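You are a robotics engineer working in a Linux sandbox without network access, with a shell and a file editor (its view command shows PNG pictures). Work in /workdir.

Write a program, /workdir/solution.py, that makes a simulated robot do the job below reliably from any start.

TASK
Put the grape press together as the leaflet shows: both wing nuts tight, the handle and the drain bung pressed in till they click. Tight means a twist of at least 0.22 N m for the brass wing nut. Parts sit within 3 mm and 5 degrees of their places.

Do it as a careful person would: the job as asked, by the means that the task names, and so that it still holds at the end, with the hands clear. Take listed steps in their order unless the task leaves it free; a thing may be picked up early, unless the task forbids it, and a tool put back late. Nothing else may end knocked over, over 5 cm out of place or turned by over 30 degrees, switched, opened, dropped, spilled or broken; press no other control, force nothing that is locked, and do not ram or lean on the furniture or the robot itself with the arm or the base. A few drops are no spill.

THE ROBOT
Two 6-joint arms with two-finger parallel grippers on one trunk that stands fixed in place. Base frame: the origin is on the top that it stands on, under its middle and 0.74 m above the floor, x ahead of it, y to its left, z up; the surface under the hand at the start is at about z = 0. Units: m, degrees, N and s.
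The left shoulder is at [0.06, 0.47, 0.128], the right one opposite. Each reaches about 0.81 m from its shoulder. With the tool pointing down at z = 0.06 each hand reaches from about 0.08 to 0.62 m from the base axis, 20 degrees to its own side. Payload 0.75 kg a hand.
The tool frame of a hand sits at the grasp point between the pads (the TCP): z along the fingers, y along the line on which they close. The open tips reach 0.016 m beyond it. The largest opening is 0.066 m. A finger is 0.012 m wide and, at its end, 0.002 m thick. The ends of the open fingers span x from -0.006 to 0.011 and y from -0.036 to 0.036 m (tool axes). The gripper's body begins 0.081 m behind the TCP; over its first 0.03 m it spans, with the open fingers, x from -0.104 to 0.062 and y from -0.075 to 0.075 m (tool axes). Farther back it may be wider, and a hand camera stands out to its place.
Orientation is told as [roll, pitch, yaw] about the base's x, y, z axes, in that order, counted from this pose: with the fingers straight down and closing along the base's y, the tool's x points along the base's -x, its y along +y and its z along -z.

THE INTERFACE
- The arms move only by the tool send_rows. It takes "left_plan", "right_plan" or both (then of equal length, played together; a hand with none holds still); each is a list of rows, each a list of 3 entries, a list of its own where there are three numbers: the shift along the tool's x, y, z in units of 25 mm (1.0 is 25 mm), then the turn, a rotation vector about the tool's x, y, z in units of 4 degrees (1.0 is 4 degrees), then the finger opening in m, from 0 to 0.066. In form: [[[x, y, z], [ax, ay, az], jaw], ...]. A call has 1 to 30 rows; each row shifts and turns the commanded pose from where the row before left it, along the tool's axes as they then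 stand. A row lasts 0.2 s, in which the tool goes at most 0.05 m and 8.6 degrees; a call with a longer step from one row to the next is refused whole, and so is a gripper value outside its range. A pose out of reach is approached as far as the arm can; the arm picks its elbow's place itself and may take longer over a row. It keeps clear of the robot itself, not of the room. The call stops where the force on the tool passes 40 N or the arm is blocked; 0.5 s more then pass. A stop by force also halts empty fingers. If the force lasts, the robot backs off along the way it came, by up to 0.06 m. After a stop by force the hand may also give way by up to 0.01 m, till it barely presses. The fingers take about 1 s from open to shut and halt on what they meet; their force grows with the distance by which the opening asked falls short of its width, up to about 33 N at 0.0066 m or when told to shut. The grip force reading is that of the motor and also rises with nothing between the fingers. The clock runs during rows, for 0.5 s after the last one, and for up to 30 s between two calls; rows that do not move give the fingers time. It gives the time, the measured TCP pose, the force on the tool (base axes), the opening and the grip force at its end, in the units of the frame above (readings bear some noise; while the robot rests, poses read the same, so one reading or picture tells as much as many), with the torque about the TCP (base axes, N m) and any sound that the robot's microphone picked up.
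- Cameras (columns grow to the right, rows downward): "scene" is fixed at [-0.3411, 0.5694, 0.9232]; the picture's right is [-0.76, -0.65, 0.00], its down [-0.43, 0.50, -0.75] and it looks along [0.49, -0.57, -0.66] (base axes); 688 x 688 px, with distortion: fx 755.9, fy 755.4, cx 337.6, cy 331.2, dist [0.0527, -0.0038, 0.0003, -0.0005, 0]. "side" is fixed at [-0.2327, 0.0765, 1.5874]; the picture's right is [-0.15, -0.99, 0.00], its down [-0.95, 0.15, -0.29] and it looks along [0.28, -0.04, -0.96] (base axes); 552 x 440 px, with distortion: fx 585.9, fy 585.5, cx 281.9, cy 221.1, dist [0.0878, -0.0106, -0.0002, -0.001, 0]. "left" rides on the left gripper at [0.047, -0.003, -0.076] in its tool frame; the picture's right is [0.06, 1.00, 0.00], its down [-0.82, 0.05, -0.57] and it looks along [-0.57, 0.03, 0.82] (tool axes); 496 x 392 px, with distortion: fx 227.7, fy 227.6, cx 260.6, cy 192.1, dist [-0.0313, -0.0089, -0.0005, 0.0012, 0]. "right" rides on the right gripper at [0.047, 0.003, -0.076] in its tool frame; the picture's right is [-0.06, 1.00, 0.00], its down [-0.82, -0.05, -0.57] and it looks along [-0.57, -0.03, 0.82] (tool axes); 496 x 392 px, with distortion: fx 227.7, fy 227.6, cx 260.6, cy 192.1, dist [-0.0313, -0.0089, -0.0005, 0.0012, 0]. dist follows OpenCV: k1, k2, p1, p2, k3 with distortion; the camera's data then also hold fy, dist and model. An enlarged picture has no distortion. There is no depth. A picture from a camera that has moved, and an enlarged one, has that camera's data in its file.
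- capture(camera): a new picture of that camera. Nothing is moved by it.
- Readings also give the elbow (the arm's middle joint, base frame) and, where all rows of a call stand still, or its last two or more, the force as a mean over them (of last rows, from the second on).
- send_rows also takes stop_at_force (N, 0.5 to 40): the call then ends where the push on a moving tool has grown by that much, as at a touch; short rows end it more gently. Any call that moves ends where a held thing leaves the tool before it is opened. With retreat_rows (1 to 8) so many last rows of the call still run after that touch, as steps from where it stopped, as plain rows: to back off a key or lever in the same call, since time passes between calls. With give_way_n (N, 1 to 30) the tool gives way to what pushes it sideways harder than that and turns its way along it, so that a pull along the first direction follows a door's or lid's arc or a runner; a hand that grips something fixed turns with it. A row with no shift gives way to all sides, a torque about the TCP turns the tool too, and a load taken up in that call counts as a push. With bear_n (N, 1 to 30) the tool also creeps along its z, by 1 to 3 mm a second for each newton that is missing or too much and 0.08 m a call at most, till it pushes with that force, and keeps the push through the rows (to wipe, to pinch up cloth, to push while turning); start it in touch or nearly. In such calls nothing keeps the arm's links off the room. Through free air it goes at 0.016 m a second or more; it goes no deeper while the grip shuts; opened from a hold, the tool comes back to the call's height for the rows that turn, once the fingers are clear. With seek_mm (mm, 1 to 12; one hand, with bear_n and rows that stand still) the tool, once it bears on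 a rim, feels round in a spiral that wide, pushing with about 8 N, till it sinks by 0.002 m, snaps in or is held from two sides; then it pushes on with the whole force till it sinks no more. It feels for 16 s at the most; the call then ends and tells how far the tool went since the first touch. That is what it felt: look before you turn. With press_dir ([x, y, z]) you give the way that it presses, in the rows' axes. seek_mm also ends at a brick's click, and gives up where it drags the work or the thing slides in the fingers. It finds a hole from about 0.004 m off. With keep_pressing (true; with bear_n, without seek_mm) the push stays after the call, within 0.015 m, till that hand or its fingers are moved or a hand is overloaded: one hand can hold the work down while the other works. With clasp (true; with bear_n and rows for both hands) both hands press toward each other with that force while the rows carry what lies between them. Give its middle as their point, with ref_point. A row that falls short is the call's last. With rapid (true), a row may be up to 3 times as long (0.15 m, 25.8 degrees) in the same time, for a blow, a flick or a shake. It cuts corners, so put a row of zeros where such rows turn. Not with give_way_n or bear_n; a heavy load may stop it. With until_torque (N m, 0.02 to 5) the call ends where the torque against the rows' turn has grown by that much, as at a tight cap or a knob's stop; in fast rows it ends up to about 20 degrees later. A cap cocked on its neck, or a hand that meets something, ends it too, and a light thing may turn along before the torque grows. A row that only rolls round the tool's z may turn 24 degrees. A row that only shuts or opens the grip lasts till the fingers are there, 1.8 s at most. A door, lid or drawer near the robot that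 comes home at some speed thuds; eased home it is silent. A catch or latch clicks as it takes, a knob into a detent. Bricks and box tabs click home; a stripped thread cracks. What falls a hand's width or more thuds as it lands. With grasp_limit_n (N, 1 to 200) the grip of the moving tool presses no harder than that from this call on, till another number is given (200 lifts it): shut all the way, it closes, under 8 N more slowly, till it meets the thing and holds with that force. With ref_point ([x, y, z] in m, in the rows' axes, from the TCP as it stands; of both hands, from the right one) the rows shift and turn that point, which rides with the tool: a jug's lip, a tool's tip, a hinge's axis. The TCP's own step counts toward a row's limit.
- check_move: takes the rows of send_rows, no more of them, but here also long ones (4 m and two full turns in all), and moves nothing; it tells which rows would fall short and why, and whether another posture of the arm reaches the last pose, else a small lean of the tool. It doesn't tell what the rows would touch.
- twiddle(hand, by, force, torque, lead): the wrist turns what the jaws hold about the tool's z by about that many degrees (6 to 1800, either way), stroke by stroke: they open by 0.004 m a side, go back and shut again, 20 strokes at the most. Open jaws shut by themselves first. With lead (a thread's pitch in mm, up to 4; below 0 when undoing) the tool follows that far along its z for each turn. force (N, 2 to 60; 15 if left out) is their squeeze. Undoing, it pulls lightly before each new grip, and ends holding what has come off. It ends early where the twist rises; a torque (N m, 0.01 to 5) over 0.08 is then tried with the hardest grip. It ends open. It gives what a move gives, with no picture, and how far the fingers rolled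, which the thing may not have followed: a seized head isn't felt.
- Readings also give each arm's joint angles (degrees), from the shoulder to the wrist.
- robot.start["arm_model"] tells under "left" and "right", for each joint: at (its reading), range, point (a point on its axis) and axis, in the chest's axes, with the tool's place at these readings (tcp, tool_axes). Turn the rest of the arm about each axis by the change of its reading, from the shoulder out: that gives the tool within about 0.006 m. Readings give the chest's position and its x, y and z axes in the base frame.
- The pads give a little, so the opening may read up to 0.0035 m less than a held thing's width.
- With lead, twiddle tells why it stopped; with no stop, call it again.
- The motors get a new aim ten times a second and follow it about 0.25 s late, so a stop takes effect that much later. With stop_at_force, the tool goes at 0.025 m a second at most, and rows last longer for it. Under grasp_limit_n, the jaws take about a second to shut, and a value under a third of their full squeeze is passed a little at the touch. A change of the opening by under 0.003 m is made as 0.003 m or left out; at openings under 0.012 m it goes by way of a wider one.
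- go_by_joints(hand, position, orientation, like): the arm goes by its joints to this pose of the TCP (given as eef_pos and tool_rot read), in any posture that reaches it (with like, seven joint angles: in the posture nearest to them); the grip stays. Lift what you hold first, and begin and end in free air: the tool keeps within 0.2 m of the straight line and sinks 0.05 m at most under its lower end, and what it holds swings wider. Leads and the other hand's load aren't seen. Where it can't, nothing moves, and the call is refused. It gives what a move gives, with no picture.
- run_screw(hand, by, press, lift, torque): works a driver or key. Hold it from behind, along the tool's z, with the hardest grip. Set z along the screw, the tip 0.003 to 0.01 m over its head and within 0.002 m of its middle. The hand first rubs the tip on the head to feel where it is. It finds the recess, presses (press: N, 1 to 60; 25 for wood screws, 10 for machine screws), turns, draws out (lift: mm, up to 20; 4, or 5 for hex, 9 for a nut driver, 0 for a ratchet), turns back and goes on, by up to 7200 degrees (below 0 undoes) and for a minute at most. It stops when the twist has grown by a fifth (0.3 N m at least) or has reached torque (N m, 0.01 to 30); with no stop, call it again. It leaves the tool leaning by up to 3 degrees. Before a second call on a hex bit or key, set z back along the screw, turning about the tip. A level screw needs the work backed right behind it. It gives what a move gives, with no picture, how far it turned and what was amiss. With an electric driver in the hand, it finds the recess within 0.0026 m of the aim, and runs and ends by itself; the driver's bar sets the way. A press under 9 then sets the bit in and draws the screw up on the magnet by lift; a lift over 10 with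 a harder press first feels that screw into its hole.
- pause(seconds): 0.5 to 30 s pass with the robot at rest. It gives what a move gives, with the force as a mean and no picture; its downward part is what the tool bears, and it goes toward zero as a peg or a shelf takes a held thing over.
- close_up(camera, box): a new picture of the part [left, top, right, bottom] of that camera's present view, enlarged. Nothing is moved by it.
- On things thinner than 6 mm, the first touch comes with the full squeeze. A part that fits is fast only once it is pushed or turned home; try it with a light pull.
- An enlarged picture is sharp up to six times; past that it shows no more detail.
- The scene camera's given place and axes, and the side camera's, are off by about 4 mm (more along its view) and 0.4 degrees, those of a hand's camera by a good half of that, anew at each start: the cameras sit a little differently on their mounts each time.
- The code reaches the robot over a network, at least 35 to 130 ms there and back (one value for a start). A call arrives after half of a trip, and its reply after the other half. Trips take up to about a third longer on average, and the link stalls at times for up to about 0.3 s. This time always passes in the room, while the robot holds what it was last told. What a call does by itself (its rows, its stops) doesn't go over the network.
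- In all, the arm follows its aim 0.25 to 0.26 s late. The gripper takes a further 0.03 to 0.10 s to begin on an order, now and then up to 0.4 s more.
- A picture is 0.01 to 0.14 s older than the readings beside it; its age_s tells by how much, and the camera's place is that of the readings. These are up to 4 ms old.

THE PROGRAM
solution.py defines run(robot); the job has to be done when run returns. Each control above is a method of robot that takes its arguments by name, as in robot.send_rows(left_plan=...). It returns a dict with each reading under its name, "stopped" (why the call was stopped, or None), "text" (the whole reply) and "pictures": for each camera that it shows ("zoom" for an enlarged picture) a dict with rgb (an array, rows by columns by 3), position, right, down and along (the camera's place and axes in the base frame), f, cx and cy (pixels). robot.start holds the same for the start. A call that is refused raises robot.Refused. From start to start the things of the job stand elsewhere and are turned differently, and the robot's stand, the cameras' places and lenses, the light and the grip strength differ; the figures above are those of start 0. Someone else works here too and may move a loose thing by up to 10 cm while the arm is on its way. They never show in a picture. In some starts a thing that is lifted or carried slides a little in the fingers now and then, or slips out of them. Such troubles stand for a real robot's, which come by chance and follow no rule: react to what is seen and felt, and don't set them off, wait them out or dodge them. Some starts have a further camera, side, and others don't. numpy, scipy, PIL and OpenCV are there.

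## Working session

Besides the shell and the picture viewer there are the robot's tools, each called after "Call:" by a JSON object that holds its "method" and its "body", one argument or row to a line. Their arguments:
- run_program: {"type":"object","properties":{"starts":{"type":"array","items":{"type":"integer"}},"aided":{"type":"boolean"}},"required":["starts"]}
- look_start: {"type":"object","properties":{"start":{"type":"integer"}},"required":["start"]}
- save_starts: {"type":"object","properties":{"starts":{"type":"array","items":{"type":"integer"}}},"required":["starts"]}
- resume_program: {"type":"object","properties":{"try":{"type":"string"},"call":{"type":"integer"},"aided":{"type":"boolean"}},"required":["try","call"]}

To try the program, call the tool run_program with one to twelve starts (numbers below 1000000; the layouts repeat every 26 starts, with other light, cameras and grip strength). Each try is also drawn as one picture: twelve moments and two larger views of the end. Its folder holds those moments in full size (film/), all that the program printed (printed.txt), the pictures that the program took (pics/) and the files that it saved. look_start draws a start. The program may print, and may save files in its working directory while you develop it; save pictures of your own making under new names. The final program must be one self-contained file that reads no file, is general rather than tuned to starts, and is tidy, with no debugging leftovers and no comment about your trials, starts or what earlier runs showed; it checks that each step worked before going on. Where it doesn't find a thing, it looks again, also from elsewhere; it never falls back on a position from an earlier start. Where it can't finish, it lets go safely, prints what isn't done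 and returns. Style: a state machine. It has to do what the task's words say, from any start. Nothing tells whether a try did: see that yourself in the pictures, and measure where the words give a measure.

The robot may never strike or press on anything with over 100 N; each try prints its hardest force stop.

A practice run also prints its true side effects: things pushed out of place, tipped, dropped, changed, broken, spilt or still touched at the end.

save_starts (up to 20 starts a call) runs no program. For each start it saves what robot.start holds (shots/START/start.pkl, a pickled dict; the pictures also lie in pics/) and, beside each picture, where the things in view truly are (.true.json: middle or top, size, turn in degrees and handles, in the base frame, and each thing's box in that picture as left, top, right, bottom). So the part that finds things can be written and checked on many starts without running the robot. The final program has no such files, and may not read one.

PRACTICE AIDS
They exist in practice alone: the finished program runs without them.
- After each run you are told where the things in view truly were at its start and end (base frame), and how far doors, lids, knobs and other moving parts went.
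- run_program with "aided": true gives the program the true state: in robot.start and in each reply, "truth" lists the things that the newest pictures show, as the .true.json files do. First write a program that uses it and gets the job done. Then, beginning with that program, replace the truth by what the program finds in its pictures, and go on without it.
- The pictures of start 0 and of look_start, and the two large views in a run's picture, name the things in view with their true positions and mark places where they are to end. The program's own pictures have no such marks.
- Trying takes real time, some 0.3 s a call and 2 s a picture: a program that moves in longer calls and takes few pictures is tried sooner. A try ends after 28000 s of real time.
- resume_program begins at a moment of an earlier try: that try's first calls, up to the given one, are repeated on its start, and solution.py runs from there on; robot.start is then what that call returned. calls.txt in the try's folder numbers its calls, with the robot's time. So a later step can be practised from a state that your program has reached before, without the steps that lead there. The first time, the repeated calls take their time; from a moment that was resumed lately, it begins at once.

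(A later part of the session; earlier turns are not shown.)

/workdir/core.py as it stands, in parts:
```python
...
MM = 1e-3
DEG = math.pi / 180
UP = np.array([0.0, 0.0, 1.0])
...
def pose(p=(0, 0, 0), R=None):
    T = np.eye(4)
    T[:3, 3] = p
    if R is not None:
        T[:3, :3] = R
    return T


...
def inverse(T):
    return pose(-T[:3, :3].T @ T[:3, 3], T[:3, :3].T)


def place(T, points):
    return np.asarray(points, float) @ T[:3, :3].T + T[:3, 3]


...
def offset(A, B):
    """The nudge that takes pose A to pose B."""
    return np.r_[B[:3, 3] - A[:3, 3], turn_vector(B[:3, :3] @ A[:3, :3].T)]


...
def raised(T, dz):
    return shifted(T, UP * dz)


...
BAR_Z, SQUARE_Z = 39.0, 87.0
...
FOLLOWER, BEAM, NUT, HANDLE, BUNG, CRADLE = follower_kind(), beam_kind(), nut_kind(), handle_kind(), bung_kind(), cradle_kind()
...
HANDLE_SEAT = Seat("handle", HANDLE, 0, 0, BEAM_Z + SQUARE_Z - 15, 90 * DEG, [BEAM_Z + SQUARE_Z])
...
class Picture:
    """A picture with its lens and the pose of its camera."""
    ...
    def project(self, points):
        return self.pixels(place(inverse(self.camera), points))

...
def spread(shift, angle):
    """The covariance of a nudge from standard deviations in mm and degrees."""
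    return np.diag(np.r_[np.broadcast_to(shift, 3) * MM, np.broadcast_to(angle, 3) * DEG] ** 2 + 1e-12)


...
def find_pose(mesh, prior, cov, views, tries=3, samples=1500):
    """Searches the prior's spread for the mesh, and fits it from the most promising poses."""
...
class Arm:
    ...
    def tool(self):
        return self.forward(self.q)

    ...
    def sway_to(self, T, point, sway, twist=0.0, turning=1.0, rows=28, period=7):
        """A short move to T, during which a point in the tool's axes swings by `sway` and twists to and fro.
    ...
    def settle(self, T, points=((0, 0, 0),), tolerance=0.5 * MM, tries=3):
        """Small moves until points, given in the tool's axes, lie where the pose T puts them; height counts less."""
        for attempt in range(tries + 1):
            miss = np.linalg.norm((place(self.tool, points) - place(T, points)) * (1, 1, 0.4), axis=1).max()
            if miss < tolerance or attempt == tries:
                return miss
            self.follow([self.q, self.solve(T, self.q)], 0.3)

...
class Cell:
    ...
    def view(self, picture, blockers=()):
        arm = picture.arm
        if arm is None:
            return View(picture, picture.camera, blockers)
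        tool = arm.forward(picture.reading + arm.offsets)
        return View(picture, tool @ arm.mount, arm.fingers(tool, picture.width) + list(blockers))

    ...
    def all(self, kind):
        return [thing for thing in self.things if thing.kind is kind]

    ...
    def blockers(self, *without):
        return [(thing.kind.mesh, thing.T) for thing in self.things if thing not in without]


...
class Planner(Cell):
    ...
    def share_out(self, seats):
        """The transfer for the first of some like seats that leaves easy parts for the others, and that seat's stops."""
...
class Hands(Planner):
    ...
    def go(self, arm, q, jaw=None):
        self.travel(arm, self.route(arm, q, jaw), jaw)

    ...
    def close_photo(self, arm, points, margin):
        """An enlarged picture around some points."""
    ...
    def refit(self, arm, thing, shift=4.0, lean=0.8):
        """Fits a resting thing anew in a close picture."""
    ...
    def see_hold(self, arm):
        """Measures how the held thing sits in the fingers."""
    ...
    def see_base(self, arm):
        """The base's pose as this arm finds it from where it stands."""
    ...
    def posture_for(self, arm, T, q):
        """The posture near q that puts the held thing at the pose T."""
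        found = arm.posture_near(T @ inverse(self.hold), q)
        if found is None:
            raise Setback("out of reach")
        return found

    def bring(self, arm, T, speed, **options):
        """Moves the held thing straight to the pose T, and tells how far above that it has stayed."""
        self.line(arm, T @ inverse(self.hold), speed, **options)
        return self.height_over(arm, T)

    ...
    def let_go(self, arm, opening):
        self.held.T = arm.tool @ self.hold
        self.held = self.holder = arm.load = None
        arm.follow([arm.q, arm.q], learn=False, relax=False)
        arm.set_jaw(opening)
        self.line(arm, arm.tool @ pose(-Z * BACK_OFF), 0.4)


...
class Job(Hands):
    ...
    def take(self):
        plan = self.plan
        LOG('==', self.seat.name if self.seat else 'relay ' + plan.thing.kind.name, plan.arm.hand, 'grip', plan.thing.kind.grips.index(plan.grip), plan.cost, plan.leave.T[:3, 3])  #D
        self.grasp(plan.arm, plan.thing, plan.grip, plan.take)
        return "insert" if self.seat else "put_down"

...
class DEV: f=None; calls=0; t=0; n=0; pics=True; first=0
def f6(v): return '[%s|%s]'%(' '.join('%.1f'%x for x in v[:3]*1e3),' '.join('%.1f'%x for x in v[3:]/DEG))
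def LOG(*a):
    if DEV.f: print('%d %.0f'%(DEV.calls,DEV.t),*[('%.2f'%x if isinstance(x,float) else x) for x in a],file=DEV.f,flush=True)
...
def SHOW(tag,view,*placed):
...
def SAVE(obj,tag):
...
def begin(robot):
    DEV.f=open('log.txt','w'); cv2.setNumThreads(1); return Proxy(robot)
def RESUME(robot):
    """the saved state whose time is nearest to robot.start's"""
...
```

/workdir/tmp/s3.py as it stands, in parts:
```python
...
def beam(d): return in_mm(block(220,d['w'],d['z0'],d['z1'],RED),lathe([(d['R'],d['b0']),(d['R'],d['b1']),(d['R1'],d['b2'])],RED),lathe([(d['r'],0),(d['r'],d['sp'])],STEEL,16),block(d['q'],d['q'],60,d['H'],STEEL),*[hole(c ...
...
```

```bash
cd /workdir && cat src/i_plan.py src/j_hands.py src/k_job.py
```

```text
# ---------------------------------------------------------------- planning a transfer

BACK_OFF, LIFT = 0.04, 0.028
NEVER = 1e3


class Stop:
    """A place to take or leave a thing: its pose, and the postures backed off from it, at it, and with it lifted."""

    def __init__(self, cost=NEVER, T=None, back=None, at=None, lifted=None):
        self.cost, self.T, self.back, self.at, self.lifted = cost, T, back, at, lifted


def near(solids, point, reach=0.4):
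    return [s for s in solids if np.all(s.low < point + reach) and np.all(s.high > point - reach)]


def reachable_stops(arm, grip, poses, lift):
    for T in poses:
        tool = T @ grip.T
        for at in arm.postures(tool) if tool[2, 2] < 0.1 else ():
            back = arm.posture_near(tool @ pose(-Z * BACK_OFF), at)
            lifted = arm.posture_near(raised(tool, lift), at, 60 * DEG)
            if back is not None and lifted is not None:
                cost = max(map(arm.strain, (back, at, lifted)))
                if cost < 5:
                    yield Stop(cost, T, back, at, lifted)


def best_stop(arm, grip, poses, lift, solids, opening, surcharge=0.0):
    """The easiest stop for a thing at one of the poses among the solids."""
    best, open_hand, shut_hand = Stop(), hand_balls(opening), hand_balls(grip.width)
    for stop in sorted(reachable_stops(arm, grip, poses, lift), key=lambda stop: stop.cost):
        if stop.cost >= best.cost:
            break
        tool = stop.T @ grip.T
        sweep = [arm_balls(arm, q, open_hand) for q in np.linspace(stop.at, stop.back, 4)]
        sweep += [arm_balls(arm, arm.solve(raised(tool, s * lift), stop.at + s * (stop.lifted - stop.at)), shut_hand)
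                  for s in np.linspace(0, 1, 2 + int(lift / 0.02))[1:]]
        room = min(gaps(sweep, near(solids, tool[:3, 3]), 0.01, floor=-0.005).min(), gaps(sweep[:1], []).min() * 3)
        stop.cost += (max(0.0, 0.009 - room) / 0.004) ** 2
        if room > 1.5 * MM and stop.cost < best.cost:
            best = stop
    best.cost += surcharge
    return best


class Transfer:
    """One arm's way to bring a thing from where it is to another stop."""

    def __init__(self, arm, thing, grip, take, leave):
        self.arm, self.thing, self.grip, self.take, self.leave = arm, thing, grip, take, leave
        self.cost = grip.cost + take.cost + leave.cost
        if self.cost < NEVER:
            self.cost += 0.05 * travel_time(arm, take.lifted, leave.lifted)


def cheapest(options):
    return min(options, key=lambda option: option.cost)


class Planner(Cell):
    """Chooses the arm, the grip and the postures for a transfer."""

    def ways(self, kind):
        return [(arm, grip) for arm in self.arms for grip in kind.grips]

    def takes(self, thing, T=None, without=()):
        """For each arm and grip, the stop that takes a thing."""
        poses, solids = thing.kind.alike(thing.T if T is None else T), self.solids(thing, *without)
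        return [best_stop(arm, grip, poses, LIFT, solids, grip.opening) for arm, grip in self.ways(thing.kind)]

    def leaves(self, seat, solids):
        """For each arm and grip, the stop that leaves a part at its seat."""
        poses = seat.kind.alike(raised(self.base.T @ seat.T, seat.slide))
        return [best_stop(arm, grip, poses, seat.lift, solids, grip.release, grip.fitting) for arm, grip in self.ways(seat.kind)]

    def transfer(self, thing, takes, leaves):
        return cheapest(Transfer(arm, thing, grip, take, leave)
                        for (arm, grip), take, leave in zip(self.ways(thing.kind), takes, leaves))

    def spots(self, thing, least):
        """Resting poses for a part on free places of the bench, with the room around each."""
        kind, found = thing.kind, []
        solids = self.solids(thing) + [tube(125, 0, 200).moved(self.base.T)]
        yaws = np.arange(0, 360 // kind.turns, 45) if kind.turns else np.arange(0, 360, 45) if kind is BUNG else [0]
        for x, y, yaw in itertools.product(np.arange(0.04, 0.54, 0.03), np.arange(-0.54, 0.55, 0.03), yaws):
            found.append(flat_pose(x, y, yaw * DEG) @ kind.rests[0])
        balls = kind.balls[::max(1, len(kind.balls) // 60)]
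        room = np.min([gaps([balls_at(raised(T, z), balls) for T in found], solids, 0.05, -1) for z in (-0.035, 0, 0.035)], 0)
        return [(T, gap) for T, gap in zip(found, room) if gap > least]

    def relay(self, thing, leaves, least=0.02):
        """A transfer to a place on the bench from which one of the stops `leaves` is within reach."""
        takes, ways, best, least_cost = self.takes(thing), self.ways(thing.kind), None, NEVER
        arms = [cheapest(Transfer(arm, thing, grip, stop, stop) for (arm, grip), stop in zip(ways, stops)).arm
                for stops in (takes, leaves)]

        def guess(spot):
            reach = [norm(spot[0][:2, 3] - arm.shoulder[:2]) for arm in arms]
            return max(0.48, *reach) + max(0.0, 0.27 - min(reach)) - 2 * spot[1] + 0.05 * norm(spot[0][:2, 3] - thing.T[:2, 3])
        for index, (T, room) in enumerate(sorted(self.spots(thing, least), key=guess)[:150]):
            stops = self.takes(thing, T)
            first, second = self.transfer(thing, takes, stops), self.transfer(thing, stops, leaves)
            cost = first.cost + second.cost + (0.05 - room) / 0.02
            if cost < least_cost:
                best, least_cost = first, cost
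            if least_cost < 1.5 + index / 8:
                break
        return best, least_cost

    def crowds(self, beam):
        """Whether the loose beam reaches over or close to the press or another part."""
        others = [s for thing in self.things if thing is not beam and thing.kind.grips for s in thing.solids()]
        shadow = [balls_at(raised(beam.T, z), BEAM.balls) for z in (-0.04, 0)]
        return gaps(shadow, others + self.base.solids(), floor=-1).min() < 0.02

    def share_out(self, seats):
        """The transfer for the first of some like seats that leaves easy parts for the others, and that seat's stops."""
        things, leaves = self.loose(seats[0].kind), []
        solids = self.solids(*things[:len(things) == 1])
        for seat in seats:
            leaves.append(self.leaves(seat, solids))
            solids = solids + [solid.moved(self.base.T @ seat.T) for solid in seat.kind.solids]
        options = [[self.transfer(thing, takes, stops) for stops in leaves]
                   for thing, takes in ((thing, self.takes(thing)) for thing in things)]
        rows, columns = linear_sum_assignment([[min(option.cost, 12) for option in row] for row in options])
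        LOG('share', [(options[r][k].arm.hand[0], STAVE.grips.index(options[r][k].grip) if seats[0].kind is STAVE else 0, round(min(options[r][k].cost, 99), 1)) for k, r in sorted(zip(columns, rows))])  #D
        return options[rows[np.argmin(columns)]][0], leaves[0]


def carried_balls(kind, hold, width):
    return np.vstack([hand_balls(width), balls_at(hold, kind.balls)])


# ---------------------------------------------------------------- taking, carrying and leaving things

class Setback(Exception):
    """A step did not go as planned."""


class Hands(Planner):
    """The moves that all steps share.  One arm works at a time while the other waits at home."""

    def __init__(self, robot):
        super().__init__(robot)
        self.held = self.hold = self.holder = None

    def balls(self, arm, jaw=None):
        if self.holder is arm:
            return carried_balls(self.held.kind, self.hold, arm.width)
        return np.vstack([hand_balls(arm.jaw), hand_balls(arm.jaw if jaw is None else jaw)])

    def route(self, arm, q, jaw=None):
        path = free_path(arm, arm.q, q, self.balls(arm, jaw), self.solids(self.held))
        if path is None:
            raise Setback("no free path")
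        return path

    def travel(self, arm, path, jaw=None):
        room = path_gaps(arm, path, self.balls(arm, jaw), self.solids(self.held))
        if jaw is not None:
            arm.jaw = jaw
        arm.follow(path, np.clip(room / 0.025, 0.25, 1.0))

    def go(self, arm, q, jaw=None):
        self.travel(arm, self.route(arm, q, jaw), jaw)

    def move(self, arm, q, jaw=None):
        for other in self.arms:
            if other is not arm and np.abs(other.q - self.home(other)).max() > 5 * DEG:
                self.go(other, self.home(other), OPEN)
        self.go(arm, q, jaw)

    def line(self, arm, T, speed=0.3, **options):
        path = arm.straight(arm.q, T, 0.005)
        if path is None:
            raise Setback("out of reach")
        arm.follow(path, speed, **options)

    # looking closely

    def close_photo(self, arm, points, margin):
        """An enlarged picture around some points."""
        local = place(inverse(arm.camera(arm.reading)), points)
        uv, size = arm.lens.pixels(local), arm.lens.size
        pad = margin * arm.lens.f[0] / max(0.05, local[:, 2].mean())
        low, high = np.clip(uv.min(0) - pad, 0, size), np.clip(uv.max(0) + pad, 0, size)
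        half = size / 2 * max(0.2, ((high - low) / size).max())
        if half[0] > 0.42 * size[0]:
            return arm.photo()
        centre = np.clip((low + high) / 2, half, size - half)
        return arm.photo(np.r_[centre - half, centre + half])

    def refit(self, arm, thing, shift=4.0, lean=0.8):
        """Fits a resting thing anew in a close picture."""
        kind = thing.kind
        picture = self.close_photo(arm, place(thing.T, kind.balls[:, :3]), 3 * shift * MM)
        view, fits = self.view(picture, self.blockers(thing)), []
        for T in [thing.T] if thing.T[2, 2] > 0.7 else [thing.T, spun(thing.T, thing.centre, math.pi)]:
            cov = spread((shift, shift, 1.2), (lean, lean, max(1.5, 0.04 * shift / kind.radius)))
            fits.append(find_pose(kind.mesh, T, about(cov, T[:3, 3] - thing.centre), [view]))
        fit = max(fits, key=lambda fit: fit.share)
        LOG('refit', kind.name, f6(offset(thing.T, fit.T)), fit.share, fit.count)  #D
        SHOW('refit ' + kind.name, view, (kind.mesh, fit.T))  #D
        if fit.share < 0.3 or fit.count < 40:
            raise Setback(f"the {kind.name} is not where it was")
        thing.T = fit.T

    def see_hold(self, arm):
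        """Measures how the held thing sits in the fingers."""
        kind = self.held.kind
        picture = self.close_photo(arm, place(arm.tool @ self.hold, kind.balls[:, :3]), 0.012)
        view, tool = self.view(picture, self.blockers(self.held)), arm.forward(picture.reading + arm.offsets)
        droop = np.r_[0, 0, 0, np.cross(place(self.hold, kind.centre) - PINCH * MM, tool[2, :3])] * 4 * DEG / 0.07
        cov = about(spread((2, 0.7, 2), (1.5, 4, 1.5)) + np.outer(droop, droop), self.hold[:3, 3] - PINCH * MM)
        fit = find_pose(kind.mesh, tool @ self.hold, turned(cov, tool[:3, :3]), [view])
        LOG('hold', kind.name, f6(offset(self.hold, inverse(tool) @ fit.T)), fit.share, fit.count, 'sd', f6(np.sqrt(np.diag(turned(fit.cov, tool[:3, :3].T)))), 'w', arm.width * 1e3)  #D
        SHOW('hold ' + kind.name, view, (kind.mesh, fit.T))  #D
        if fit.share < 0.35 or fit.count < 40:
            raise Setback(f"the {kind.name} has slipped")
        self.hold = inverse(tool) @ fit.T

    def open_view(self, arm, path):
        """The index of the last posture on a path at which nothing hides the held thing from the camera."""
        points = place(inverse(arm.mount) @ self.hold, self.held.kind.balls[:, :3])
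        points = points[arm.lens.inside(arm.lens.pixels(points)) & (points[:, 2] > 0.02)]
        hiding = []
        for q in path:
            view = View(arm.lens, arm.forward(q) @ arm.mount, self.blockers(self.held))
            hiding.append(hidden(points * (1 + 0.03 / np.linalg.norm(points, axis=1, keepdims=True)), view.blockers).sum())
        return len(path) - 1 - int(np.argmin(hiding[::-1]))

    def see_base(self, arm):
        """The base's pose as this arm finds it from where it stands."""
        picture = arm.photo()
        blockers = self.blockers(self.base, self.held)
        if self.holder is arm:
            blockers.append((self.held.kind.mesh, arm.tool @ self.hold))
        view, calibration = self.view(picture, blockers), self.calibration
        prior = calibration.base
        fit = fit_pose(BASE.mesh, prior, calibration.doubt(arm, picture.reading) + spread(0.8, 0.15), [view])
        LOG('base', f6(offset(prior, fit.T)), fit.share, fit.count, 'sd', f6(np.sqrt(np.diag(fit.cov))))  #D
        SHOW('base', view, (BASE.mesh, fit.T))  #D
        return fit.T if fit.share > 0.4 and fit.count > 80 else prior

    # taking and leaving

    def grasp(self, arm, thing, grip, stop):
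        self.move(arm, stop.back, grip.opening)
        self.refit(arm, thing)
        thing.T = min(thing.kind.alike(thing.T), key=lambda T: norm(offset(T, stop.T)[3:]))
        if not thing.kind.turns:
            thing.T = thing.T @ flat_pose(0, 0, yaw_of(inverse(thing.T) @ stop.T))
        if norm(offset(thing.T, stop.T)[3:]) > 20 * DEG:
            raise Setback(f"the {thing.kind.name} lies another way")
        tool = thing.T @ grip.T
        arm.settle(tool @ pose(-Z * BACK_OFF), tolerance=1.5 * MM, tries=1)
        self.line(arm, tool)
        LOG('at', f6(offset(tool, arm.tool)), 'q', arm.q / DEG)  #D
        arm.settle(tool, tolerance=0.7 * MM, tries=2)
        before = arm.tool
        arm.set_jaw(0)
        LOG('shut', f6(offset(tool, arm.tool)), arm.width * 1e3, arm.reply[arm.hand + '_finger_force'])  #D
        if not max(1 * MM, grip.width - 4.5 * MM) < arm.width < grip.width + 2 * MM:
            raise Setback(f"the fingers missed the {thing.kind.name}")
        hold = inverse(before) @ thing.T
        pinched = place(grip.T, PINCH * MM)
        hold[1, 3] -= place(hold, pinched)[1]
        self.held, self.hold, self.holder = thing, hold, arm
        arm.load = thing.kind.mass, place(hold, thing.kind.centre)
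        self.line(arm, raised(arm.tool, LIFT))

    def posture_for(self, arm, T, q):
        """The posture near q that puts the held thing at the pose T."""
        found = arm.posture_near(T @ inverse(self.hold), q)
        if found is None:
            raise Setback("out of reach")
        return found

    def bring(self, arm, T, speed, **options):
        """Moves the held thing straight to the pose T, and tells how far above that it has stayed."""
        self.line(arm, T @ inverse(self.hold), speed, **options)
        return self.height_over(arm, T)

    def height_over(self, arm, T):
        """How far the held thing's highest point is above where the pose T puts it."""
        points = self.held.kind.balls[:, :3]
        return (place(arm.tool @ self.hold, points) - place(T, points))[:, 2].max()

    def let_go(self, arm, opening):
        self.held.T = arm.tool @ self.hold
        self.held = self.holder = arm.load = None
        arm.follow([arm.q, arm.q], learn=False, relax=False)
        arm.set_jaw(opening)
        self.line(arm, arm.tool @ pose(-Z * BACK_OFF), 0.4)


# ---------------------------------------------------------------- the state machine

SEATS = SLOTS + [HOOP_SEAT, TOP_SEAT, FOLLOWER_SEAT, BEAM_SEAT] + NUT_SEATS + [HANDLE_SEAT, BUNG_SEAT]
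SEARCH_STEPS = [(0, 0), (0, 0)] + [(r * math.cos(2.4 * k), r * math.sin(2.4 * k)) for k, r in enumerate(np.linspace(1.2, 3, 10))]


class Job(Hands):
    """Each state is a method that returns the next state."""

    def __init__(self, robot):
        super().__init__(robot)
        self.state, self.seat, self.plan = "look", None, None

    def open_seats(self):
        taken = [thing.seat.name for thing in self.things if thing.seat]
        return [seat for seat in SEATS if seat.name not in taken]

    def look(self):
        self.rise()
        self.go_high(self.arms[1], self.home(self.arms[1]))
        for arm in self.arms:
            self.survey(arm, SURVEY_SPOTS)
            self.go_high(arm, self.home(arm))
        self.pictures += [self.fixed_photo(name) for name in self.fixed_cameras]
        self.find_base()
        for arm in self.arms:
            self.calibrate(arm)
            self.go_high(arm, self.home(arm))
        self.find_things()
        LOG('found', [(t.kind.name, t.centre.round(3).tolist()) for t in self.things if t.kind is not STAVE])  #D
        return "choose"

    def choose(self):
        seats = self.open_seats()
        if not seats:
            return "done"
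        self.seat = seats[0]
        for beam in self.loose(BEAM):
            if self.seat is not BEAM_SEAT and self.crowds(beam):
                self.plan, _ = self.relay(beam, self.leaves(BEAM_SEAT, self.solids(beam)), 0.025)
                if self.plan:
                    self.seat = None
                    return "take"
        self.plan, leaves = self.share_out([seat for seat in seats if seat.kind is self.seat.kind])
        if self.plan.cost > 6:
            first, cost = self.relay(self.plan.thing, leaves)
            if cost + 2 < self.plan.cost:
                self.plan, self.seat = first, None
        if self.plan.cost >= NEVER:
            raise Setback(f"no way to fit the {self.seat.name}")
        return "take"

    def take(self):
        plan = self.plan
        LOG('==', self.seat.name if self.seat else 'relay ' + plan.thing.kind.name, plan.arm.hand, 'grip', plan.thing.kind.grips.index(plan.grip), plan.cost, plan.leave.T[:3, 3])  #D
        self.grasp(plan.arm, plan.thing, plan.grip, plan.take)
        return "insert" if self.seat else "put_down"

    def put_down(self):
        arm, stop = self.plan.arm, self.plan.leave
        self.see_hold(arm)
        self.go(arm, self.posture_for(arm, raised(stop.T, LIFT), stop.lifted))
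        self.see_hold(arm)
        self.bring(arm, raised(stop.T, 5 * MM), 0.3)
        left = self.bring(arm, raised(stop.T, -4 * MM), 0.12, learn=False)
        LOG('down', left * 1e3)  #D
        self.let_go(arm, self.plan.grip.opening)
        self.plan.thing.T = stop.T
        return "choose"

    def insert(self):
        arm, stop, seat = self.plan.arm, self.plan.leave, self.seat
        in_base = inverse(self.base.T) @ stop.T
        path = self.route(arm, stop.lifted)
        path = path[:self.open_view(arm, path) + 1]
        for aside in SEARCH_STEPS:
            self.travel(arm, path)
            self.see_hold(arm)
            self.go(arm, self.posture_for(arm, raised(stop.T, seat.lift), stop.lifted))
            goal = self.see_base(arm) @ in_base
            goal = pose(goal[:3, 3], stop.T[:3, :3])
            if self.lower(arm, seat, goal, np.r_[aside, 0] * MM):
                return "release"
            self.bring(arm, raised(goal, seat.lift), 0.3, learn=False)
            path = self.route(arm, path[-1])
        raise Setback(f"the {seat.name} does not go in")

    def lower(self, arm, seat, goal, aside):
        """Lowers the held part past each height at which it may catch; tells whether it got all the way down."""
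        points = place(self.hold, seat.kind.balls[:, :3])
        err = lambda: f6(offset(goal, arm.tool @ self.hold))  #D
        arm.settle(raised(shifted(goal, aside), seat.gates[0] + 3 * MM) @ inverse(self.hold), points, 0.6 * MM)
        LOG('over', err())  #D
        for gate in seat.gates:
            if gate is not seat.gates[0]:
                self.bring(arm, raised(goal, gate + 3 * MM), 0.25, learn=False)
                LOG('above %.0f' % (gate * 1e3), err())  #D
            if not self.pass_gate(arm, seat, shifted(raised(goal, gate), aside)):
                return False
        if seat.slide:
            return True
        left = self.bring(arm, raised(goal, -3 * MM), 0.2, learn=False) - 3 * MM
        LOG('down', err())  #D
        return left < 4 * MM

    def pass_gate(self, arm, seat, gate):
        """Works the held part down past the pose `gate`, swaying it where it catches."""
        err = lambda: f6(offset(gate, arm.tool @ self.hold))  #D
        self.bring(arm, raised(gate, -5 * MM), 0.12, learn=False)
        LOG('gate', err())  #D
        for burst in range(4):
            if seat.kind is not STAVE:
                self.see_hold(arm)
            height = self.height_over(arm, gate)
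            if -3 * MM < height < -1.5 * MM:
                height = self.bring(arm, raised(gate, -8 * MM), 0.12, learn=False) - 8 * MM + 2 * MM
                LOG('more', err())  #D
            if height < -3 * MM or seat.kind is STAVE or burst == 3:
                return height < -3 * MM
            arm.sway_to(raised(gate, -5 * MM) @ inverse(self.hold), self.hold[:3, 3], 4 * MM, 2 * DEG * bool(seat.kind.turns))
            LOG('sway', err())  #D

    def release(self):
        arm, thing = self.plan.arm, self.plan.thing
        self.let_go(arm, self.plan.grip.release)
        seated = raised(self.plan.leave.T, -self.seat.slide)
        thing.seat, thing.T = self.seat, seated
        self.refit(arm, thing, 1.5, 1.5)
        LOG('seated', f6(offset(seated, thing.T)))  #D
        thing.T = seated
        return "choose"
```

```bash
cd /workdir && cat hooks.py build.py x_7.py x_10.py x_11.py; cat lg py ed.py; cat tmp/p3.py; cat dev.py
```

```text
# ---- dev hooks
import pickle,time,sys,types,io,os,traceback,glob
np.set_printoptions(precision=2,suppress=True,linewidth=220)
class DEV: f=None; calls=0; t=0; n=0; pics=True; first=0
def f6(v): return '[%s|%s]'%(' '.join('%.1f'%x for x in v[:3]*1e3),' '.join('%.1f'%x for x in v[3:]/DEG))
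def LOG(*a):
    if DEV.f: print('%d %.0f'%(DEV.calls,DEV.t),*[('%.2f'%x if isinstance(x,float) else x) for x in a],file=DEV.f,flush=True)
def raw(p): return dict(rgb=p.rgb,f=p.f[0],fy=p.f[1],cx=p.centre[0],cy=p.centre[1],camera=p.camera,hand=p.arm.hand if p.arm else None,reading=p.reading,width=p.width,white=p.white,**({} if p.dist is None else dict(dist=p.dist)))
def SHOW(tag,view,*placed):
    if not (DEV.f and DEV.pics): return
    pic=view.picture; im=(255*(pic.rgb/255.)**.7).astype(np.uint8).copy()
    for (m,T),col in zip(placed,[(0,255,255),(0,255,0),(255,0,255)]*9):
        o=view.outline(m,T,spacing=4.)
        for u in np.round(view.pixels(T,o.points)).astype(int): cv2.circle(im,(int(u[0]),int(u[1])),0,col,-1)
    os.makedirs('v',exist_ok=True); name='v/%04d_%s'%(DEV.calls,tag.replace(' ','_'))
    cv2.imwrite(name+'.jpg',im[...,::-1],[cv2.IMWRITE_JPEG_QUALITY,92])
    np.savez(name+'.npz',cam=inverse(view.to_camera),Ts=[T for m,T in placed],f=pic.f,c=pic.centre,dist=[] if pic.dist is None else pic.dist,white=pic.white,width=pic.width or 0,
             tool=pic.arm.forward(pic.reading+pic.arm.offsets) if pic.arm else np.eye(4),jpg=cv2.imencode('.jpg',pic.rgb,[cv2.IMWRITE_JPEG_QUALITY,97,cv2.IMWRITE_JPEG_SAMPLING_FACTOR,cv2.IMWRITE_JPEG_SAMPLING_FACTOR_444])[1])
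class Proxy:
    def __init__(self,r): self.r=r; self.start=r.start; self.Refused=r.Refused
    def __getattr__(self,n):
        f=getattr(self.r,n)
        def g(**k):
            DEV.calls+=1; out=f(**k); DEV.t=out.get('t',DEV.t)
            txt=out.get('text','')
            snd=[l for l in txt.split('\n') if 'sound' in l.lower() or 'microphone' in l.lower() or 'heard' in l.lower()]
            if out.get('stopped') or snd or n in('twiddle',): LOG('!!',n,out.get('stopped'),snd, txt[:400].replace('\n',' / ') if n=='twiddle' else '')
            return out
        return g
def _kinds(): return {n:v for n,v in globals().items() if isinstance(v,Kind)}
def SAVE(obj,tag):
    if not DEV.f: return
    K={id(v):('k',n) for n,v in _kinds().items()}
    for n,v in _kinds().items():
        K[id(v.mesh)]=('m',n)
        for i,g in enumerate(v.grips): K[id(g)]=('g',n,i)
    for i,v in enumerate(SEATS): K[id(v)]=('s',i)
    class P(pickle.Pickler):
        def persistent_id(s,o):
            if isinstance(o,Proxy): return ('r',0)
            if isinstance(o,type) and globals().get(o.__name__) is o and o.__module__==Kind.__module__: return ('c',o.__name__)
            return K.get(id(o))
    os.makedirs('s',exist_ok=True)
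    f=os.path.abspath('s/%04d_%s.pkl'%(DEV.calls,tag.replace(' ','_')))
    P(open(f,'wb')).dump(obj); r=max((a.reply for a in obj.arms),key=lambda r:r['t'])
    open('states.txt','a').write('%s %.2f %.4f\n'%(os.path.basename(f),r['t'],r['left_eef_pos'][0]+r['right_eef_pos'][1]))
def RESTORE(path,robot):
    class U(pickle.Unpickler):
        def persistent_load(s,p): return robot if p[0]=='r' else SEATS[p[1]] if p[0]=='s' else globals()[p[1]].grips[p[2]] if p[0]=='g' else globals()[p[1]].mesh if p[0]=='m' else globals()[p[1]]
    DEV.calls=int(os.path.basename(path)[:4])
    return U(open(path,'rb')).load()
def begin(robot):
    DEV.f=open('log.txt','w'); cv2.setNumThreads(1); return Proxy(robot)
def RESUME(robot):
    """the saved state whose time is nearest to robot.start's"""
    t=robot.start['t']; best=None
    for d0,l in [(os.path.dirname(p),l) for p in sorted(glob.glob('/workdir/runs/*/states.txt')) for l in open(p)]:
        f,tt,w=l.split(); f=d0+'/s/'+f
        d=abs(float(tt)-t)+100*abs(float(w)-robot.start['left_eef_pos'][0]-robot.start['right_eef_pos'][1])
        if os.path.exists(f) and (best is None or d<=best[0]): best=(d,f)
    LOG('resume',best); c=RESTORE(best[1],robot)
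    for a in c.arms: a.robot=robot
    return c
import glob,sys,re
def text(): return ''.join(open(f).read() for f in sorted(glob.glob('/workdir/src/*.py')))
if __name__=='__main__':
    t=text(); hooks=open('/workdir/hooks.py').read()
    open('/workdir/core.py','w').write(t+hooks)
    if len(sys.argv)>1:
        if sys.argv[1]=='final': out=''.join(l for l in t.splitlines(True) if not l.rstrip().endswith('#D'))
        else: out=t+hooks+open(sys.argv[1]).read()
        open('/workdir/solution.py','w').write(out)

def run(robot):
    robot=begin(robot); c=RESUME(robot); first=True
    try:
        while c.state!='done':
            if c.state=='choose':
                if not first: SAVE(c,'%d'%(len(SEATS)-len(c.open_seats())))
                if c.open_seats()[0] is STOP_AT: break
            first=False
            c.state=getattr(c,c.state)()
    except Exception: LOG(traceback.format_exc())
STOP_AT=NUT_SEATS[0]

def run(robot):
    robot=begin(robot); c=RESUME(robot)
    try:
        seat=c.seat=NUT_SEATS[1]; arm=c.arms[1]
        opts=[]
        for th in c.loose(NUT):
            tk=c.takes(th)[len(NUT.grips)]
            for yaw in range(0,360,15):
                st=best_stop(arm,NUT.grips[0],[c.base.T@seat.T@flat_pose(0,0,yaw*DEG)],seat.lift,c.solids(th),.05)
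                if st.cost<NEVER and -100*DEG<st.at[5]<-60*DEG: opts.append(Transfer(arm,th,NUT.grips[0],tk,st))
        c.plan=cheapest(opts); c.take(); stop=c.plan.leave
        c.go(arm,stop.lifted); c.see_hold(arm); B=c.see_base(arm); LOG('hold',f6(offset(pose(R=c.hold[:3,:3]),c.hold)),arm.q/DEG)
        g=raised(pose((B@seat.T)[:3,3],stop.T[:3,:3]),seat.gates[0]); SAVE(c,'over')
        def err(): return f6(offset(g,arm.tool@c.hold))+' F%s T%s w%.1f'%(arm.force,arm.reply['right_ft_torque'],arm.width*1e3)
        def side(tag):
            p=Picture(robot.capture(camera='scene')['pictures']['scene']); u=p.project(g[:3,3])
            z=robot.close_up(camera='scene',box=[int(v) for v in np.r_[u-45,u+45]])['pictures']['zoom']; cv2.imwrite('v/%04d_side_%s.jpg'%(DEV.calls,tag),z['rgb'][...,::-1])
        arm.settle(raised(g,.003)@inverse(c.hold),c.hold[:3,3][None],.5*MM); LOG('over',err())
        c.bring(arm,raised(g,-.004),.12,learn=False); c.see_hold(arm); LOG('touch',err())
        for k in range(2):
            arm.push=(-UP*2,c.hold[:3,3]); arm.sway_to(raised(g,-.002)@inverse(c.hold),c.hold[:3,3],2.5*MM,0,.13); c.see_hold(arm); LOG('sway',err())
        side('a')
        for k in range(4):
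            arm.read(robot.send_rows(right_plan=[[[0,0,0],[0,0,3],0]]*4)); arm.aim=arm.aim@pose(R=rot_z(48*DEG)); LOG('turn',err())
        c.see_hold(arm); LOG('turned',err()); side('b')
        arm.push=None; th=c.held; th.T=arm.tool@c.hold; hold=c.hold; c.held=c.holder=arm.load=None
        arm.follow([arm.q,arm.q],learn=False); arm.set_jaw(.056); c.refit(arm,th,1.5,2); LOG('free',f6(offset(g,th.T))); side('c')
        arm.read(robot.send_rows(right_plan=[[[0,0,0],[0,0,-5],.056]]*9)); arm.aim=arm.aim@pose(R=rot_z(-180*DEG))
        c.refit(arm,th,1.5,2); LOG('back',f6(offset(g,th.T)),f6(offset(th.T@flat_pose(0,0,math.pi)@NUT.grips[0].T,arm.tool))); SAVE(c,'started')
        r=robot.twiddle(hand='right',by=360,lead=1.25); arm.read(r); LOG(r['text'][:1500].replace('\n',' / ')); side('d')
        SHOW('tw',c.view(arm.photo()))
    except Exception: LOG(traceback.format_exc())

def run(robot):
    robot=begin(robot); c=RESUME(robot); arm=c.arms[1]; th=c.plan.thing; G=NUT.grips[0].T; DEV.pics=False
    B=c.base.T@NUT_SEATS[1].T
    try:
        for k in range(12):
            T=flat_pose(*th.T[:2,3],yaw_of(th.T),th.T[2,3])
            q=min((q for A in NUT.alike(T) for q in arm.postures(A@G) if q[4]>0),key=lambda q:abs(q[5]+80*DEG))
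            tool=arm.forward(q); arm.follow([arm.q,q],.6); arm.settle(tool,tolerance=.7*MM,tries=2)
            s='at '+f6(offset(tool,arm.tool)); arm.set_jaw(0); s+=' w%.1f'%(arm.width*1e3); y0=arm.q[5]
            r=robot.send_rows(right_plan=[[[0,0,0],[0,0,2.5],0]]*18,until_torque=.15); arm.read(r)
            LOG(s,'rolled %.0f'%((arm.q[5]-y0)/DEG),r['right_ft_torque'],r['right_force'],'w%.1f'%(arm.width*1e3))
            if r['stopped']:
                LOG([l for l in r['text'].split('\n') if not l.startswith(('left_','right_','chest','t:'))]); arm.aim=arm.forward(arm.reading); SAVE(c,'snug'); break
            arm.aim=arm.aim@pose(R=rot_z(180*DEG)); th.T=spun(T,T[:3,3],y0-arm.q[5])
            arm.set_jaw(.054)
            arm.read(robot.send_rows(right_plan=[[[0,0,0],[0,0,-5],.054]]*9)); arm.aim=arm.aim@pose(R=rot_z(-180*DEG))
            f,DEV.f=DEV.f,None; want=th.T; c.refit(arm,th,1.5,1); DEV.f=f; LOG('  nut',(th.T[:3,3]-B[:3,3])*1e3,(offset(want,th.T)[3:]/DEG))
        for k in range(12):
            r=robot.send_rows(right_plan=[[[0,0,0],[0,0,.25],0]]*2); arm.read(r); LOG('+2deg: %.1f'%((arm.q[5]-y0)/DEG),r['right_ft_torque'],'w%.1f'%(arm.width*1e3))
            if abs(r['right_ft_torque'][2])>.45: break
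        SHOW('tw',c.view(arm.photo()))
    except Exception: LOG(traceback.format_exc())
#!/bin/bash
grep -v '^  ' /workdir/runs/$1/log.txt | sed -e 's/ sd \[[^]]*\]//' | cut -c1-${2:-110}
#!/bin/bash
cd /workdir; PYTHONPATH=/workdir:$PYTHONPATH exec python3 "$@"
def sub(p,a,b,n=1):
    p='/workdir/'+p; s=open(p).read(); assert a in s,(p,a); open(p,'w').write(s.replace(a,b) if n==0 else s.replace(a,b,n))
def between(p,a,b,new):
    """replace from the start of a up to the start of b (b=None: end of file)"""
    p='/workdir/'+p; s=open(p).read(); i=s.index(a); j=len(s) if b is None else s.index(b,i+1); open(p,'w').write(s[:i]+new+s[j:])
from dev import *
import core,time
for s in LAY:
    c=found_cell(s); t=time.time(); out=[]
    while c.open_seats() and len(out)<30:
        t0=time.time()
        try: c.choose()
        except Setback as e:
            out.append('FAIL '+str(e)); th=c.plan.thing; th.seat=c.seat; th.T=c.base.T@c.seat.T; continue
        p=c.plan; p.thing.T=p.leave.T; p.thing.seat=c.seat
        if c.seat is None: out.append('[relay %s %s%d %.1f (%.2f,%.2f) %.0fs]'%(p.thing.kind.name,p.arm.hand[0],p.thing.kind.grips.index(p.grip),p.cost,*p.leave.T[:2,3],time.time()-t0))
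        elif c.seat.kind is not STAVE or p.cost>3.5: out.append('%s %s%d %.1f'%(c.seat.name[:4],p.arm.hand[0],p.thing.kind.grips.index(p.grip),p.cost))
    print(s,'%.0fs'%(time.time()-t),' | '.join(out))
from core import *
from tools_m import montage, load
import pickle
np.set_printoptions(precision=2,suppress=True,linewidth=200)
def overlay(pic,placed,scale=1,blockers=(),gamma=0.75,spacing=3.,crop=None):
    """placed: (mesh, T in camera)"""
    im=(255*(pic.rgb/255.)**gamma).astype(np.uint8)
    if scale!=1: im=cv2.resize(im,None,fx=scale,fy=scale,interpolation=cv2.INTER_CUBIC)
    tri=triangles_in_view(list(placed)+list(blockers)); al=[]
    for m,T in placed:
        o=Outline(pic,m,T,tri,spacing=spacing/scale,limit=4000)
        uv=(pic.pixels(place(T,o.points))+.5)*scale-.5; al.append(uv)
        for u in np.round(uv).astype(int): cv2.circle(im,(int(u[0]),int(u[1])),0,(0,255,255),-1)
    if crop is not None:
        al=np.vstack(al)
        if len(al):
            lo=np.maximum(al.min(0)-crop,0).astype(int); hi=(al.max(0)+crop).astype(int); im=im[lo[1]:hi[1],lo[0]:hi[0]]
    return im
def fitsize(im,s): 
    k=s/max(im.shape[:2]); return cv2.resize(im,None,fx=k,fy=k,interpolation=cv2.INTER_AREA if k<1 else cv2.INTER_CUBIC)
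def fit_dims(maker,d,free,views,sig=(12,8,5,3,2,1.5,1,1),verbose=True,dsig=5.):
    """views: list of [picture, T_world_obj(list), prior sigma(6)]; pose nudge per view"""
    d=dict(d); d0=dict(d); X=[np.zeros(6) for v in views]; nf=len(free)
    for sg in sig:
        m=maker(d); dm=[(maker({**d,k:d[k]+0.05}).corners-m.corners)/0.05 for k in free]
        rows=[]
        for i,(pic,T,pr) in enumerate(views):
            Ci=inverse(pic.camera); Tc=Ci@nudged(T,X[i]); o=Outline(pic,m,Tc,triangles_in_view([(m,Tc)]),limit=1500)
            if len(o)==0: continue
            uv=pic.pixels(place(Tc,o.points)); c,w=edge_candidates(pic,o,uv,int(max(3,2.5*sg)))
            J=np.zeros((len(o),nf+6*len(views)))
            for k in range(nf):
                e=m.edges[o.edge]; dp=dm[k][e[:,0]]*(1-o.share[:,None])+dm[k][e[:,1]]*o.share[:,None]
                J[:,k]=((pic.pixels(place(Tc,o.points+dp*0.01))-uv)*o.normal).sum(1)/0.01
            for k in range(6):
                v=X[i].copy(); v[k]+=1e-5
                J[:,nf+6*i+k]=((pic.pixels(place(Ci@nudged(T,v),o.points))-uv)*o.normal).sum(1)/1e-5
            rows.append((J,c,w))
        J,c,w=(np.concatenate(a) for a in zip(*rows))
        P=np.r_[np.full(nf,1/dsig**2),np.concatenate([1/np.array(v[2])**2 for v in views])]; x0=np.r_[[d[k]-d0[k] for k in free],np.concatenate(X)]
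        dx=np.zeros(len(P))
        for it in range(8):
            r=c-(J@dx)[:,None]; p=w*np.exp(-.5*(r/sg)**2); p/=p.sum(1,keepdims=True)+0.15; W=p.sum(1); t=(p*c).sum(1)
            H=J.T@(J*W[:,None])/(4*sg**2)+np.diag(P); dx=np.linalg.solve(H,J.T@t/(4*sg**2)-P*x0)
        for k,n in enumerate(free): d[n]+=dx[k]
        for i in range(len(views)): X[i]+=dx[nf+6*i:nf+6*i+6]
    sd=np.sqrt(np.diag(np.linalg.inv(H)))
    if verbose: print(', '.join(f'{n}={d[n]:.1f}({sd[k]:.1f})' for k,n in enumerate(free)),' inl %.2f'%W.mean())
    return d,[nudged(v[1],x) for v,x in zip(views,X)]
class Fake:
    def __init__(self,start): self.start=start
def survey_cell(s):
    import glob
    d=pickle.load(open(glob.glob(f'/workdir/runs/012_start{s}/survey.pkl')[0],'rb'))
    c=Cell(Fake(d['start']))
    for a,m,v in zip(c.arms,d['mounts'],d['x'][:24].reshape(2,12)): a.nominal_mount=m; a.offsets=v[:6]; a.mount_error=v[6:]
    c.calibration=Calibration(c.arms,d['base'])
    c.pictures=[unraw(r,c) for r in d['pics']]
    return c
def unraw(r,c):
    p=Picture(r,r['camera'])
    if r['hand']: p.arm=c.arms[HANDS.index(r['hand'])]; p.reading=r['reading']; p.width=r['width']
    return p
def bright(rgb,g=.7): return (255*(rgb/255.)**g).astype(np.uint8)
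def found_cell(s):
    import os
    f=f'/workdir/tmp/things_{s}.pkl'
    if not os.path.exists(f):
        c=survey_cell(s); c.find_things()
        pickle.dump((c.robot.start,[(a.nominal_mount,a.offsets,a.mount_error) for a in c.arms],[([n for n,v in globals().items() if v is t.kind and n.isupper()][0],t.T) for t in c.things]),open(f,'wb'))
    st,A,th=pickle.load(open(f,'rb')); c=Job(Fake(st))
    for a,v in zip(c.arms,A): a.nominal_mount,a.offsets,a.mount_error=v
    c.things=[Thing(globals()[n],T) for n,T in th]; c.base=c.things[0]; c.calibration=Calibration(c.arms,c.base.T)
    return c
LAY=[2,3,5,6,7,9,12,14,16,19,22,23]
def shot(f):
    z=np.load(f); d=dict(rgb=cv2.imdecode(z['jpg'],1),f=z['f'][0],fy=z['f'][1],cx=z['c'][0],cy=z['c'][1])
    if len(z['dist']): d['dist']=z['dist']
    p=Picture(d,z['cam'],z['white']); p.width=float(z['width']); p.tool=z['tool']; return p,z['Ts']
def shots(pat):
    import glob; return [shot(f) for f in sorted(glob.glob('/workdir/runs/'+pat+'.npz'))]
```

```bash
cd /workdir && cat runs/028_start2/states.txt runs/027_start2/states.txt runs/024_start2/states.txt; ls runs/028_start2 runs/028_start2/*/ | head -60; tail -5 runs/028_start2/calls.txt; ls tmp | head -100; ls start0/pics
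```

```text
0590_snug.pkl 1057.70 0.1182
0496_over.pkl 897.90 0.1167
0522_started.pkl 931.30 0.1176
0427_15.pkl 773.20 -0.3100
0487_16.pkl 880.90 0.2073
runs/028_start2:
calls.txt
film
film.png
log.txt
pics
printed.txt
s
solution.py
states.txt

runs/028_start2/film/:
00_881s.png
01_881s.png
02_928s.png
03_928s.png
04_928s.png
05_979s.png
06_979s.png
07_1030s.png
08_1030s.png
09_1030s.png
10_1063s.png
11_1063s.png

runs/028_start2/pics/:
579_zoom.json
579_zoom.png
587_zoom.json
587_zoom.png
593_zoom.json
593_zoom.png
599_zoom.json
599_zoom.png
606_zoom.json
606_zoom.png
612_zoom.json
612_zoom.png
620_zoom.json
620_zoom.png
626_zoom.json
626_zoom.png
633_zoom.json
633_zoom.png
640_zoom.json
640_zoom.png
646_zoom.json
646_zoom.png
655_right.json
655_right.png

runs/028_start2/s/:
0590_snug.pkl
592 1059.7 s send_rows
593 1060.7 s send_rows
594 1061.7 s send_rows
595 1062.8 s send_rows
596 1062.8 s capture
a.png
an1.py
an2.py
b.png
c1.py
cams.pkl
cand.pkl
corr.pkl
d1.py
d2.py
e1.py
e2.py
e3.py
e4.py
f1.py
f2.py
f3.py
f4.py
f5.py
f6.py
f7.py
found_12.pkl
found_2.pkl
g1.py
g2.py
g3.py
g4.py
h1.py
h1p.py
l1.py
m0.png
m12.png
m18.png
m24.png
m6.png
meds.pkl
mk.py
o1.py
o1.txt
o2.txt
p1.py
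p2.py
p3.py
s0.png
s1.py
s14.png
s2.py
s3.py
t1.py
things_12.pkl
things_14.pkl
things_16.pkl
things_19.pkl
things_2.pkl
things_22.pkl
things_23.pkl
things_3.pkl
things_5.pkl
things_6.pkl
things_7.pkl
things_9.pkl
v1.py
v2.py
000_left.json
000_left.png
000_right.json
000_right.png
000_scene.json
000_scene.png
000_side.json
000_side.png
```

View /workdir/start0/pics/000_scene.png

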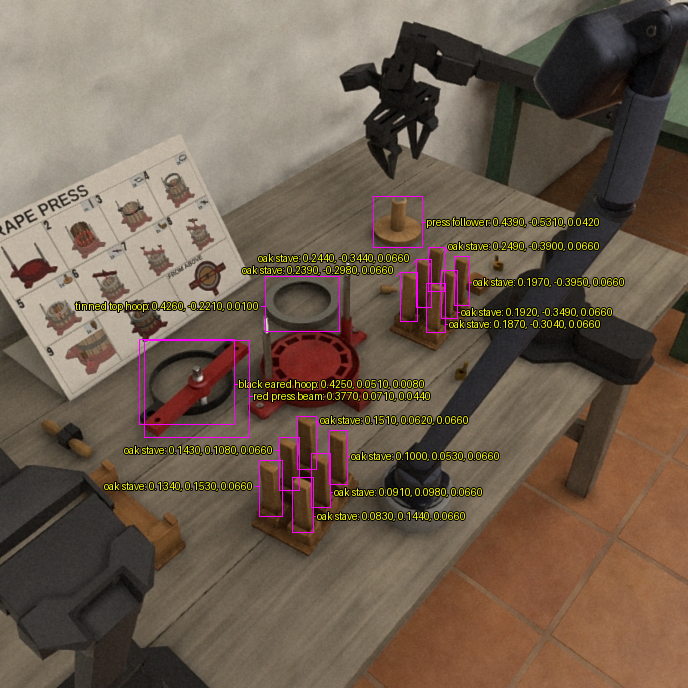

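```bash
cd /workdir
cat > x_12.py <<'EOF'

def run(robot):
    robot=begin(robot); c=RESUME(robot)
    try:
        seat=c.seat=HANDLE_SEAT
        c.plan,_=c.share_out([seat]); c.take(); arm=c.plan.arm; stop=c.plan.leave; H=arm.hand
        c.see_hold(arm)
        c.go(arm,c.posture_for(arm,raised(stop.T,seat.lift),stop.lifted)); c.see_hold(arm); LOG('q',arm.q/DEG)
        B=c.see_base(arm); beam=c.all(BEAM)[0]; T0=beam.T
        pic=c.close_photo(arm,place(beam.T,[(0,0,.04),(0,0,.1)]),.03); view=c.view(pic,c.blockers(beam,c.held)+[(HANDLE.mesh,arm.tool@c.hold)])
        fit=find_pose(BEAM.mesh,T0,spread((1.5,1.5,1.5),.4),[view]); LOG('beam',f6(offset(T0,fit.T)),fit.share,fit.count,f6(np.sqrt(np.diag(fit.cov)))); SHOW('beam',view,(BEAM.mesh,fit.T),(HANDLE.mesh,arm.tool@c.hold))
        g=pose(place(fit.T,(0,0,SQUARE_Z*MM)),stop.T[:3,:3]); SAVE(c,'over')
        def err(): return f6(offset(g,arm.tool@c.hold))+' F%s w%.1f'%(arm.force,arm.width*1e3)
        def side(tag):
            p=Picture(robot.capture(camera='scene')['pictures']['scene']); u=p.project(g[:3,3])
            z=robot.close_up(camera='scene',box=[int(v) for v in np.r_[u-55,u+55]])['pictures']['zoom']; cv2.imwrite('v/%04d_side_%s.jpg'%(DEV.calls,tag),z['rgb'][...,::-1])
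        arm.settle(raised(g,.003)@inverse(c.hold),c.hold[:3,3][None],.5*MM); c.see_hold(arm); LOG('over',err())
        c.bring(arm,raised(g,-.003),.12,learn=False); c.see_hold(arm); LOG('touch',err())
        for k in range(2):
            if (arm.tool@c.hold)[2,3]<g[2,3]-.003: break
            arm.push=(-UP*1.5,c.hold[:3,3]); arm.sway_to(raised(g,-.001)@inverse(c.hold),c.hold[:3,3],3.5*MM,2*DEG,.13); arm.push=None; c.see_hold(arm); LOG('sway',err())
        side('a')
        if (arm.tool@c.hold)[2,3]<g[2,3]-.002:
            c.bring(arm,raised(g,-.014),.12,learn=False); c.see_hold(arm); LOG('down',err())
            th=c.held; c.let_go(arm,c.plan.grip.release); c.refit(arm,th,1.5,2); LOG('free',f6(offset(g,th.T))); side('b'); SAVE(c,'set')
    except Exception: LOG(traceback.format_exc())
EOF
python3 build.py x_12.py
```

```text
(no output)
```

Call:
{"method": "resume_program", "body": {
  "try": "024_start2",
  "call": 487
}}

```text
start 2: the program ran to its end; ended at 884 s after 2 calls; force stops 1, the hardest at 67 N; side effects: none; picture: runs/029_start2/film.png
truly, at the start (base frame, m): oak stave middle [0.171, 0.124, 0.066], turned -59.0 degrees; oak stave middle [0.216, 0.151, 0.066], turned -59.0 degrees; oak stave middle [0.194, 0.084, 0.066], turned -59.0 degrees; oak stave middle [0.239, 0.111, 0.066], turned -59.0 degrees; oak stave middle [0.218, 0.045, 0.066], turned -59.0 degrees; oak stave middle [0.263, 0.072, 0.066], turned -59.0 degrees; oak stave middle [0.221, -0.333, 0.066], turned -90.0 degrees; oak stave middle [0.273, -0.334, 0.066], turned -90.0 degrees; oak stave middle [0.221, -0.379, 0.066], turned -90.0 degrees; oak stave middle [0.273, -0.38, 0.066], turned -90.0 degrees; oak stave middle [0.221, -0.425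, 0.066], turned -90.0 degrees; oak stave middle [0.273, -0.426, 0.066], turned -90.0 degrees; black eared hoop middle [0.397, 0.106, 0.008], turned -90.0 degrees; tinned top hoop middle [0.402, -0.251, 0.01], turned 6.0 degrees; press follower middle [0.396, -0.452, 0.042], turned 98.0 degrees; red press beam middle [0.529, 0.338, 0.044], turned -65.0 degrees
truly, at the end (base frame, m): oak stave middle [0.31, -0.044, 0.07], turned -105.0 degrees; oak stave middle [0.254, -0.141, 0.07], turned -135.0 degrees; oak stave middle [0.28, -0.044, 0.07], turned -75.0 degrees; oak stave middle [0.28, -0.156, 0.07], turned -104.0 degrees; oak stave middle [0.254, -0.059, 0.07], turned -45.0 degrees; oak stave middle [0.239, -0.085, 0.07], turned -15.0 degrees; oak stave middle [0.31, -0.156, 0.07], turned -75.0 degrees; oak stave middle [0.351, -0.115, 0.07], turned -15.0 degrees; oak stave middle [0.336, -0.059, 0.07], turned -135.0 degrees; oak stave middle [0.239, -0.115, 0.07], turned 15.0 degrees; oak stave middle [0.336, -0.141, 0.07], turned -45.0 degrees; oak stave middle [0.351, -0.085, 0.07], turned 15.0 degrees; black eared hoop middle [0.295, -0.1, 0.07], turned -90.0 degrees; tinned top hoop middle [0.295, -0.099, 0.121], turned -8.0 degrees; press follower middle [0.296, -0.099, 0.072], turned 100.0 degrees; red press beam middle [0.447, 0.298, 0.017], turned -77.0 degrees
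```

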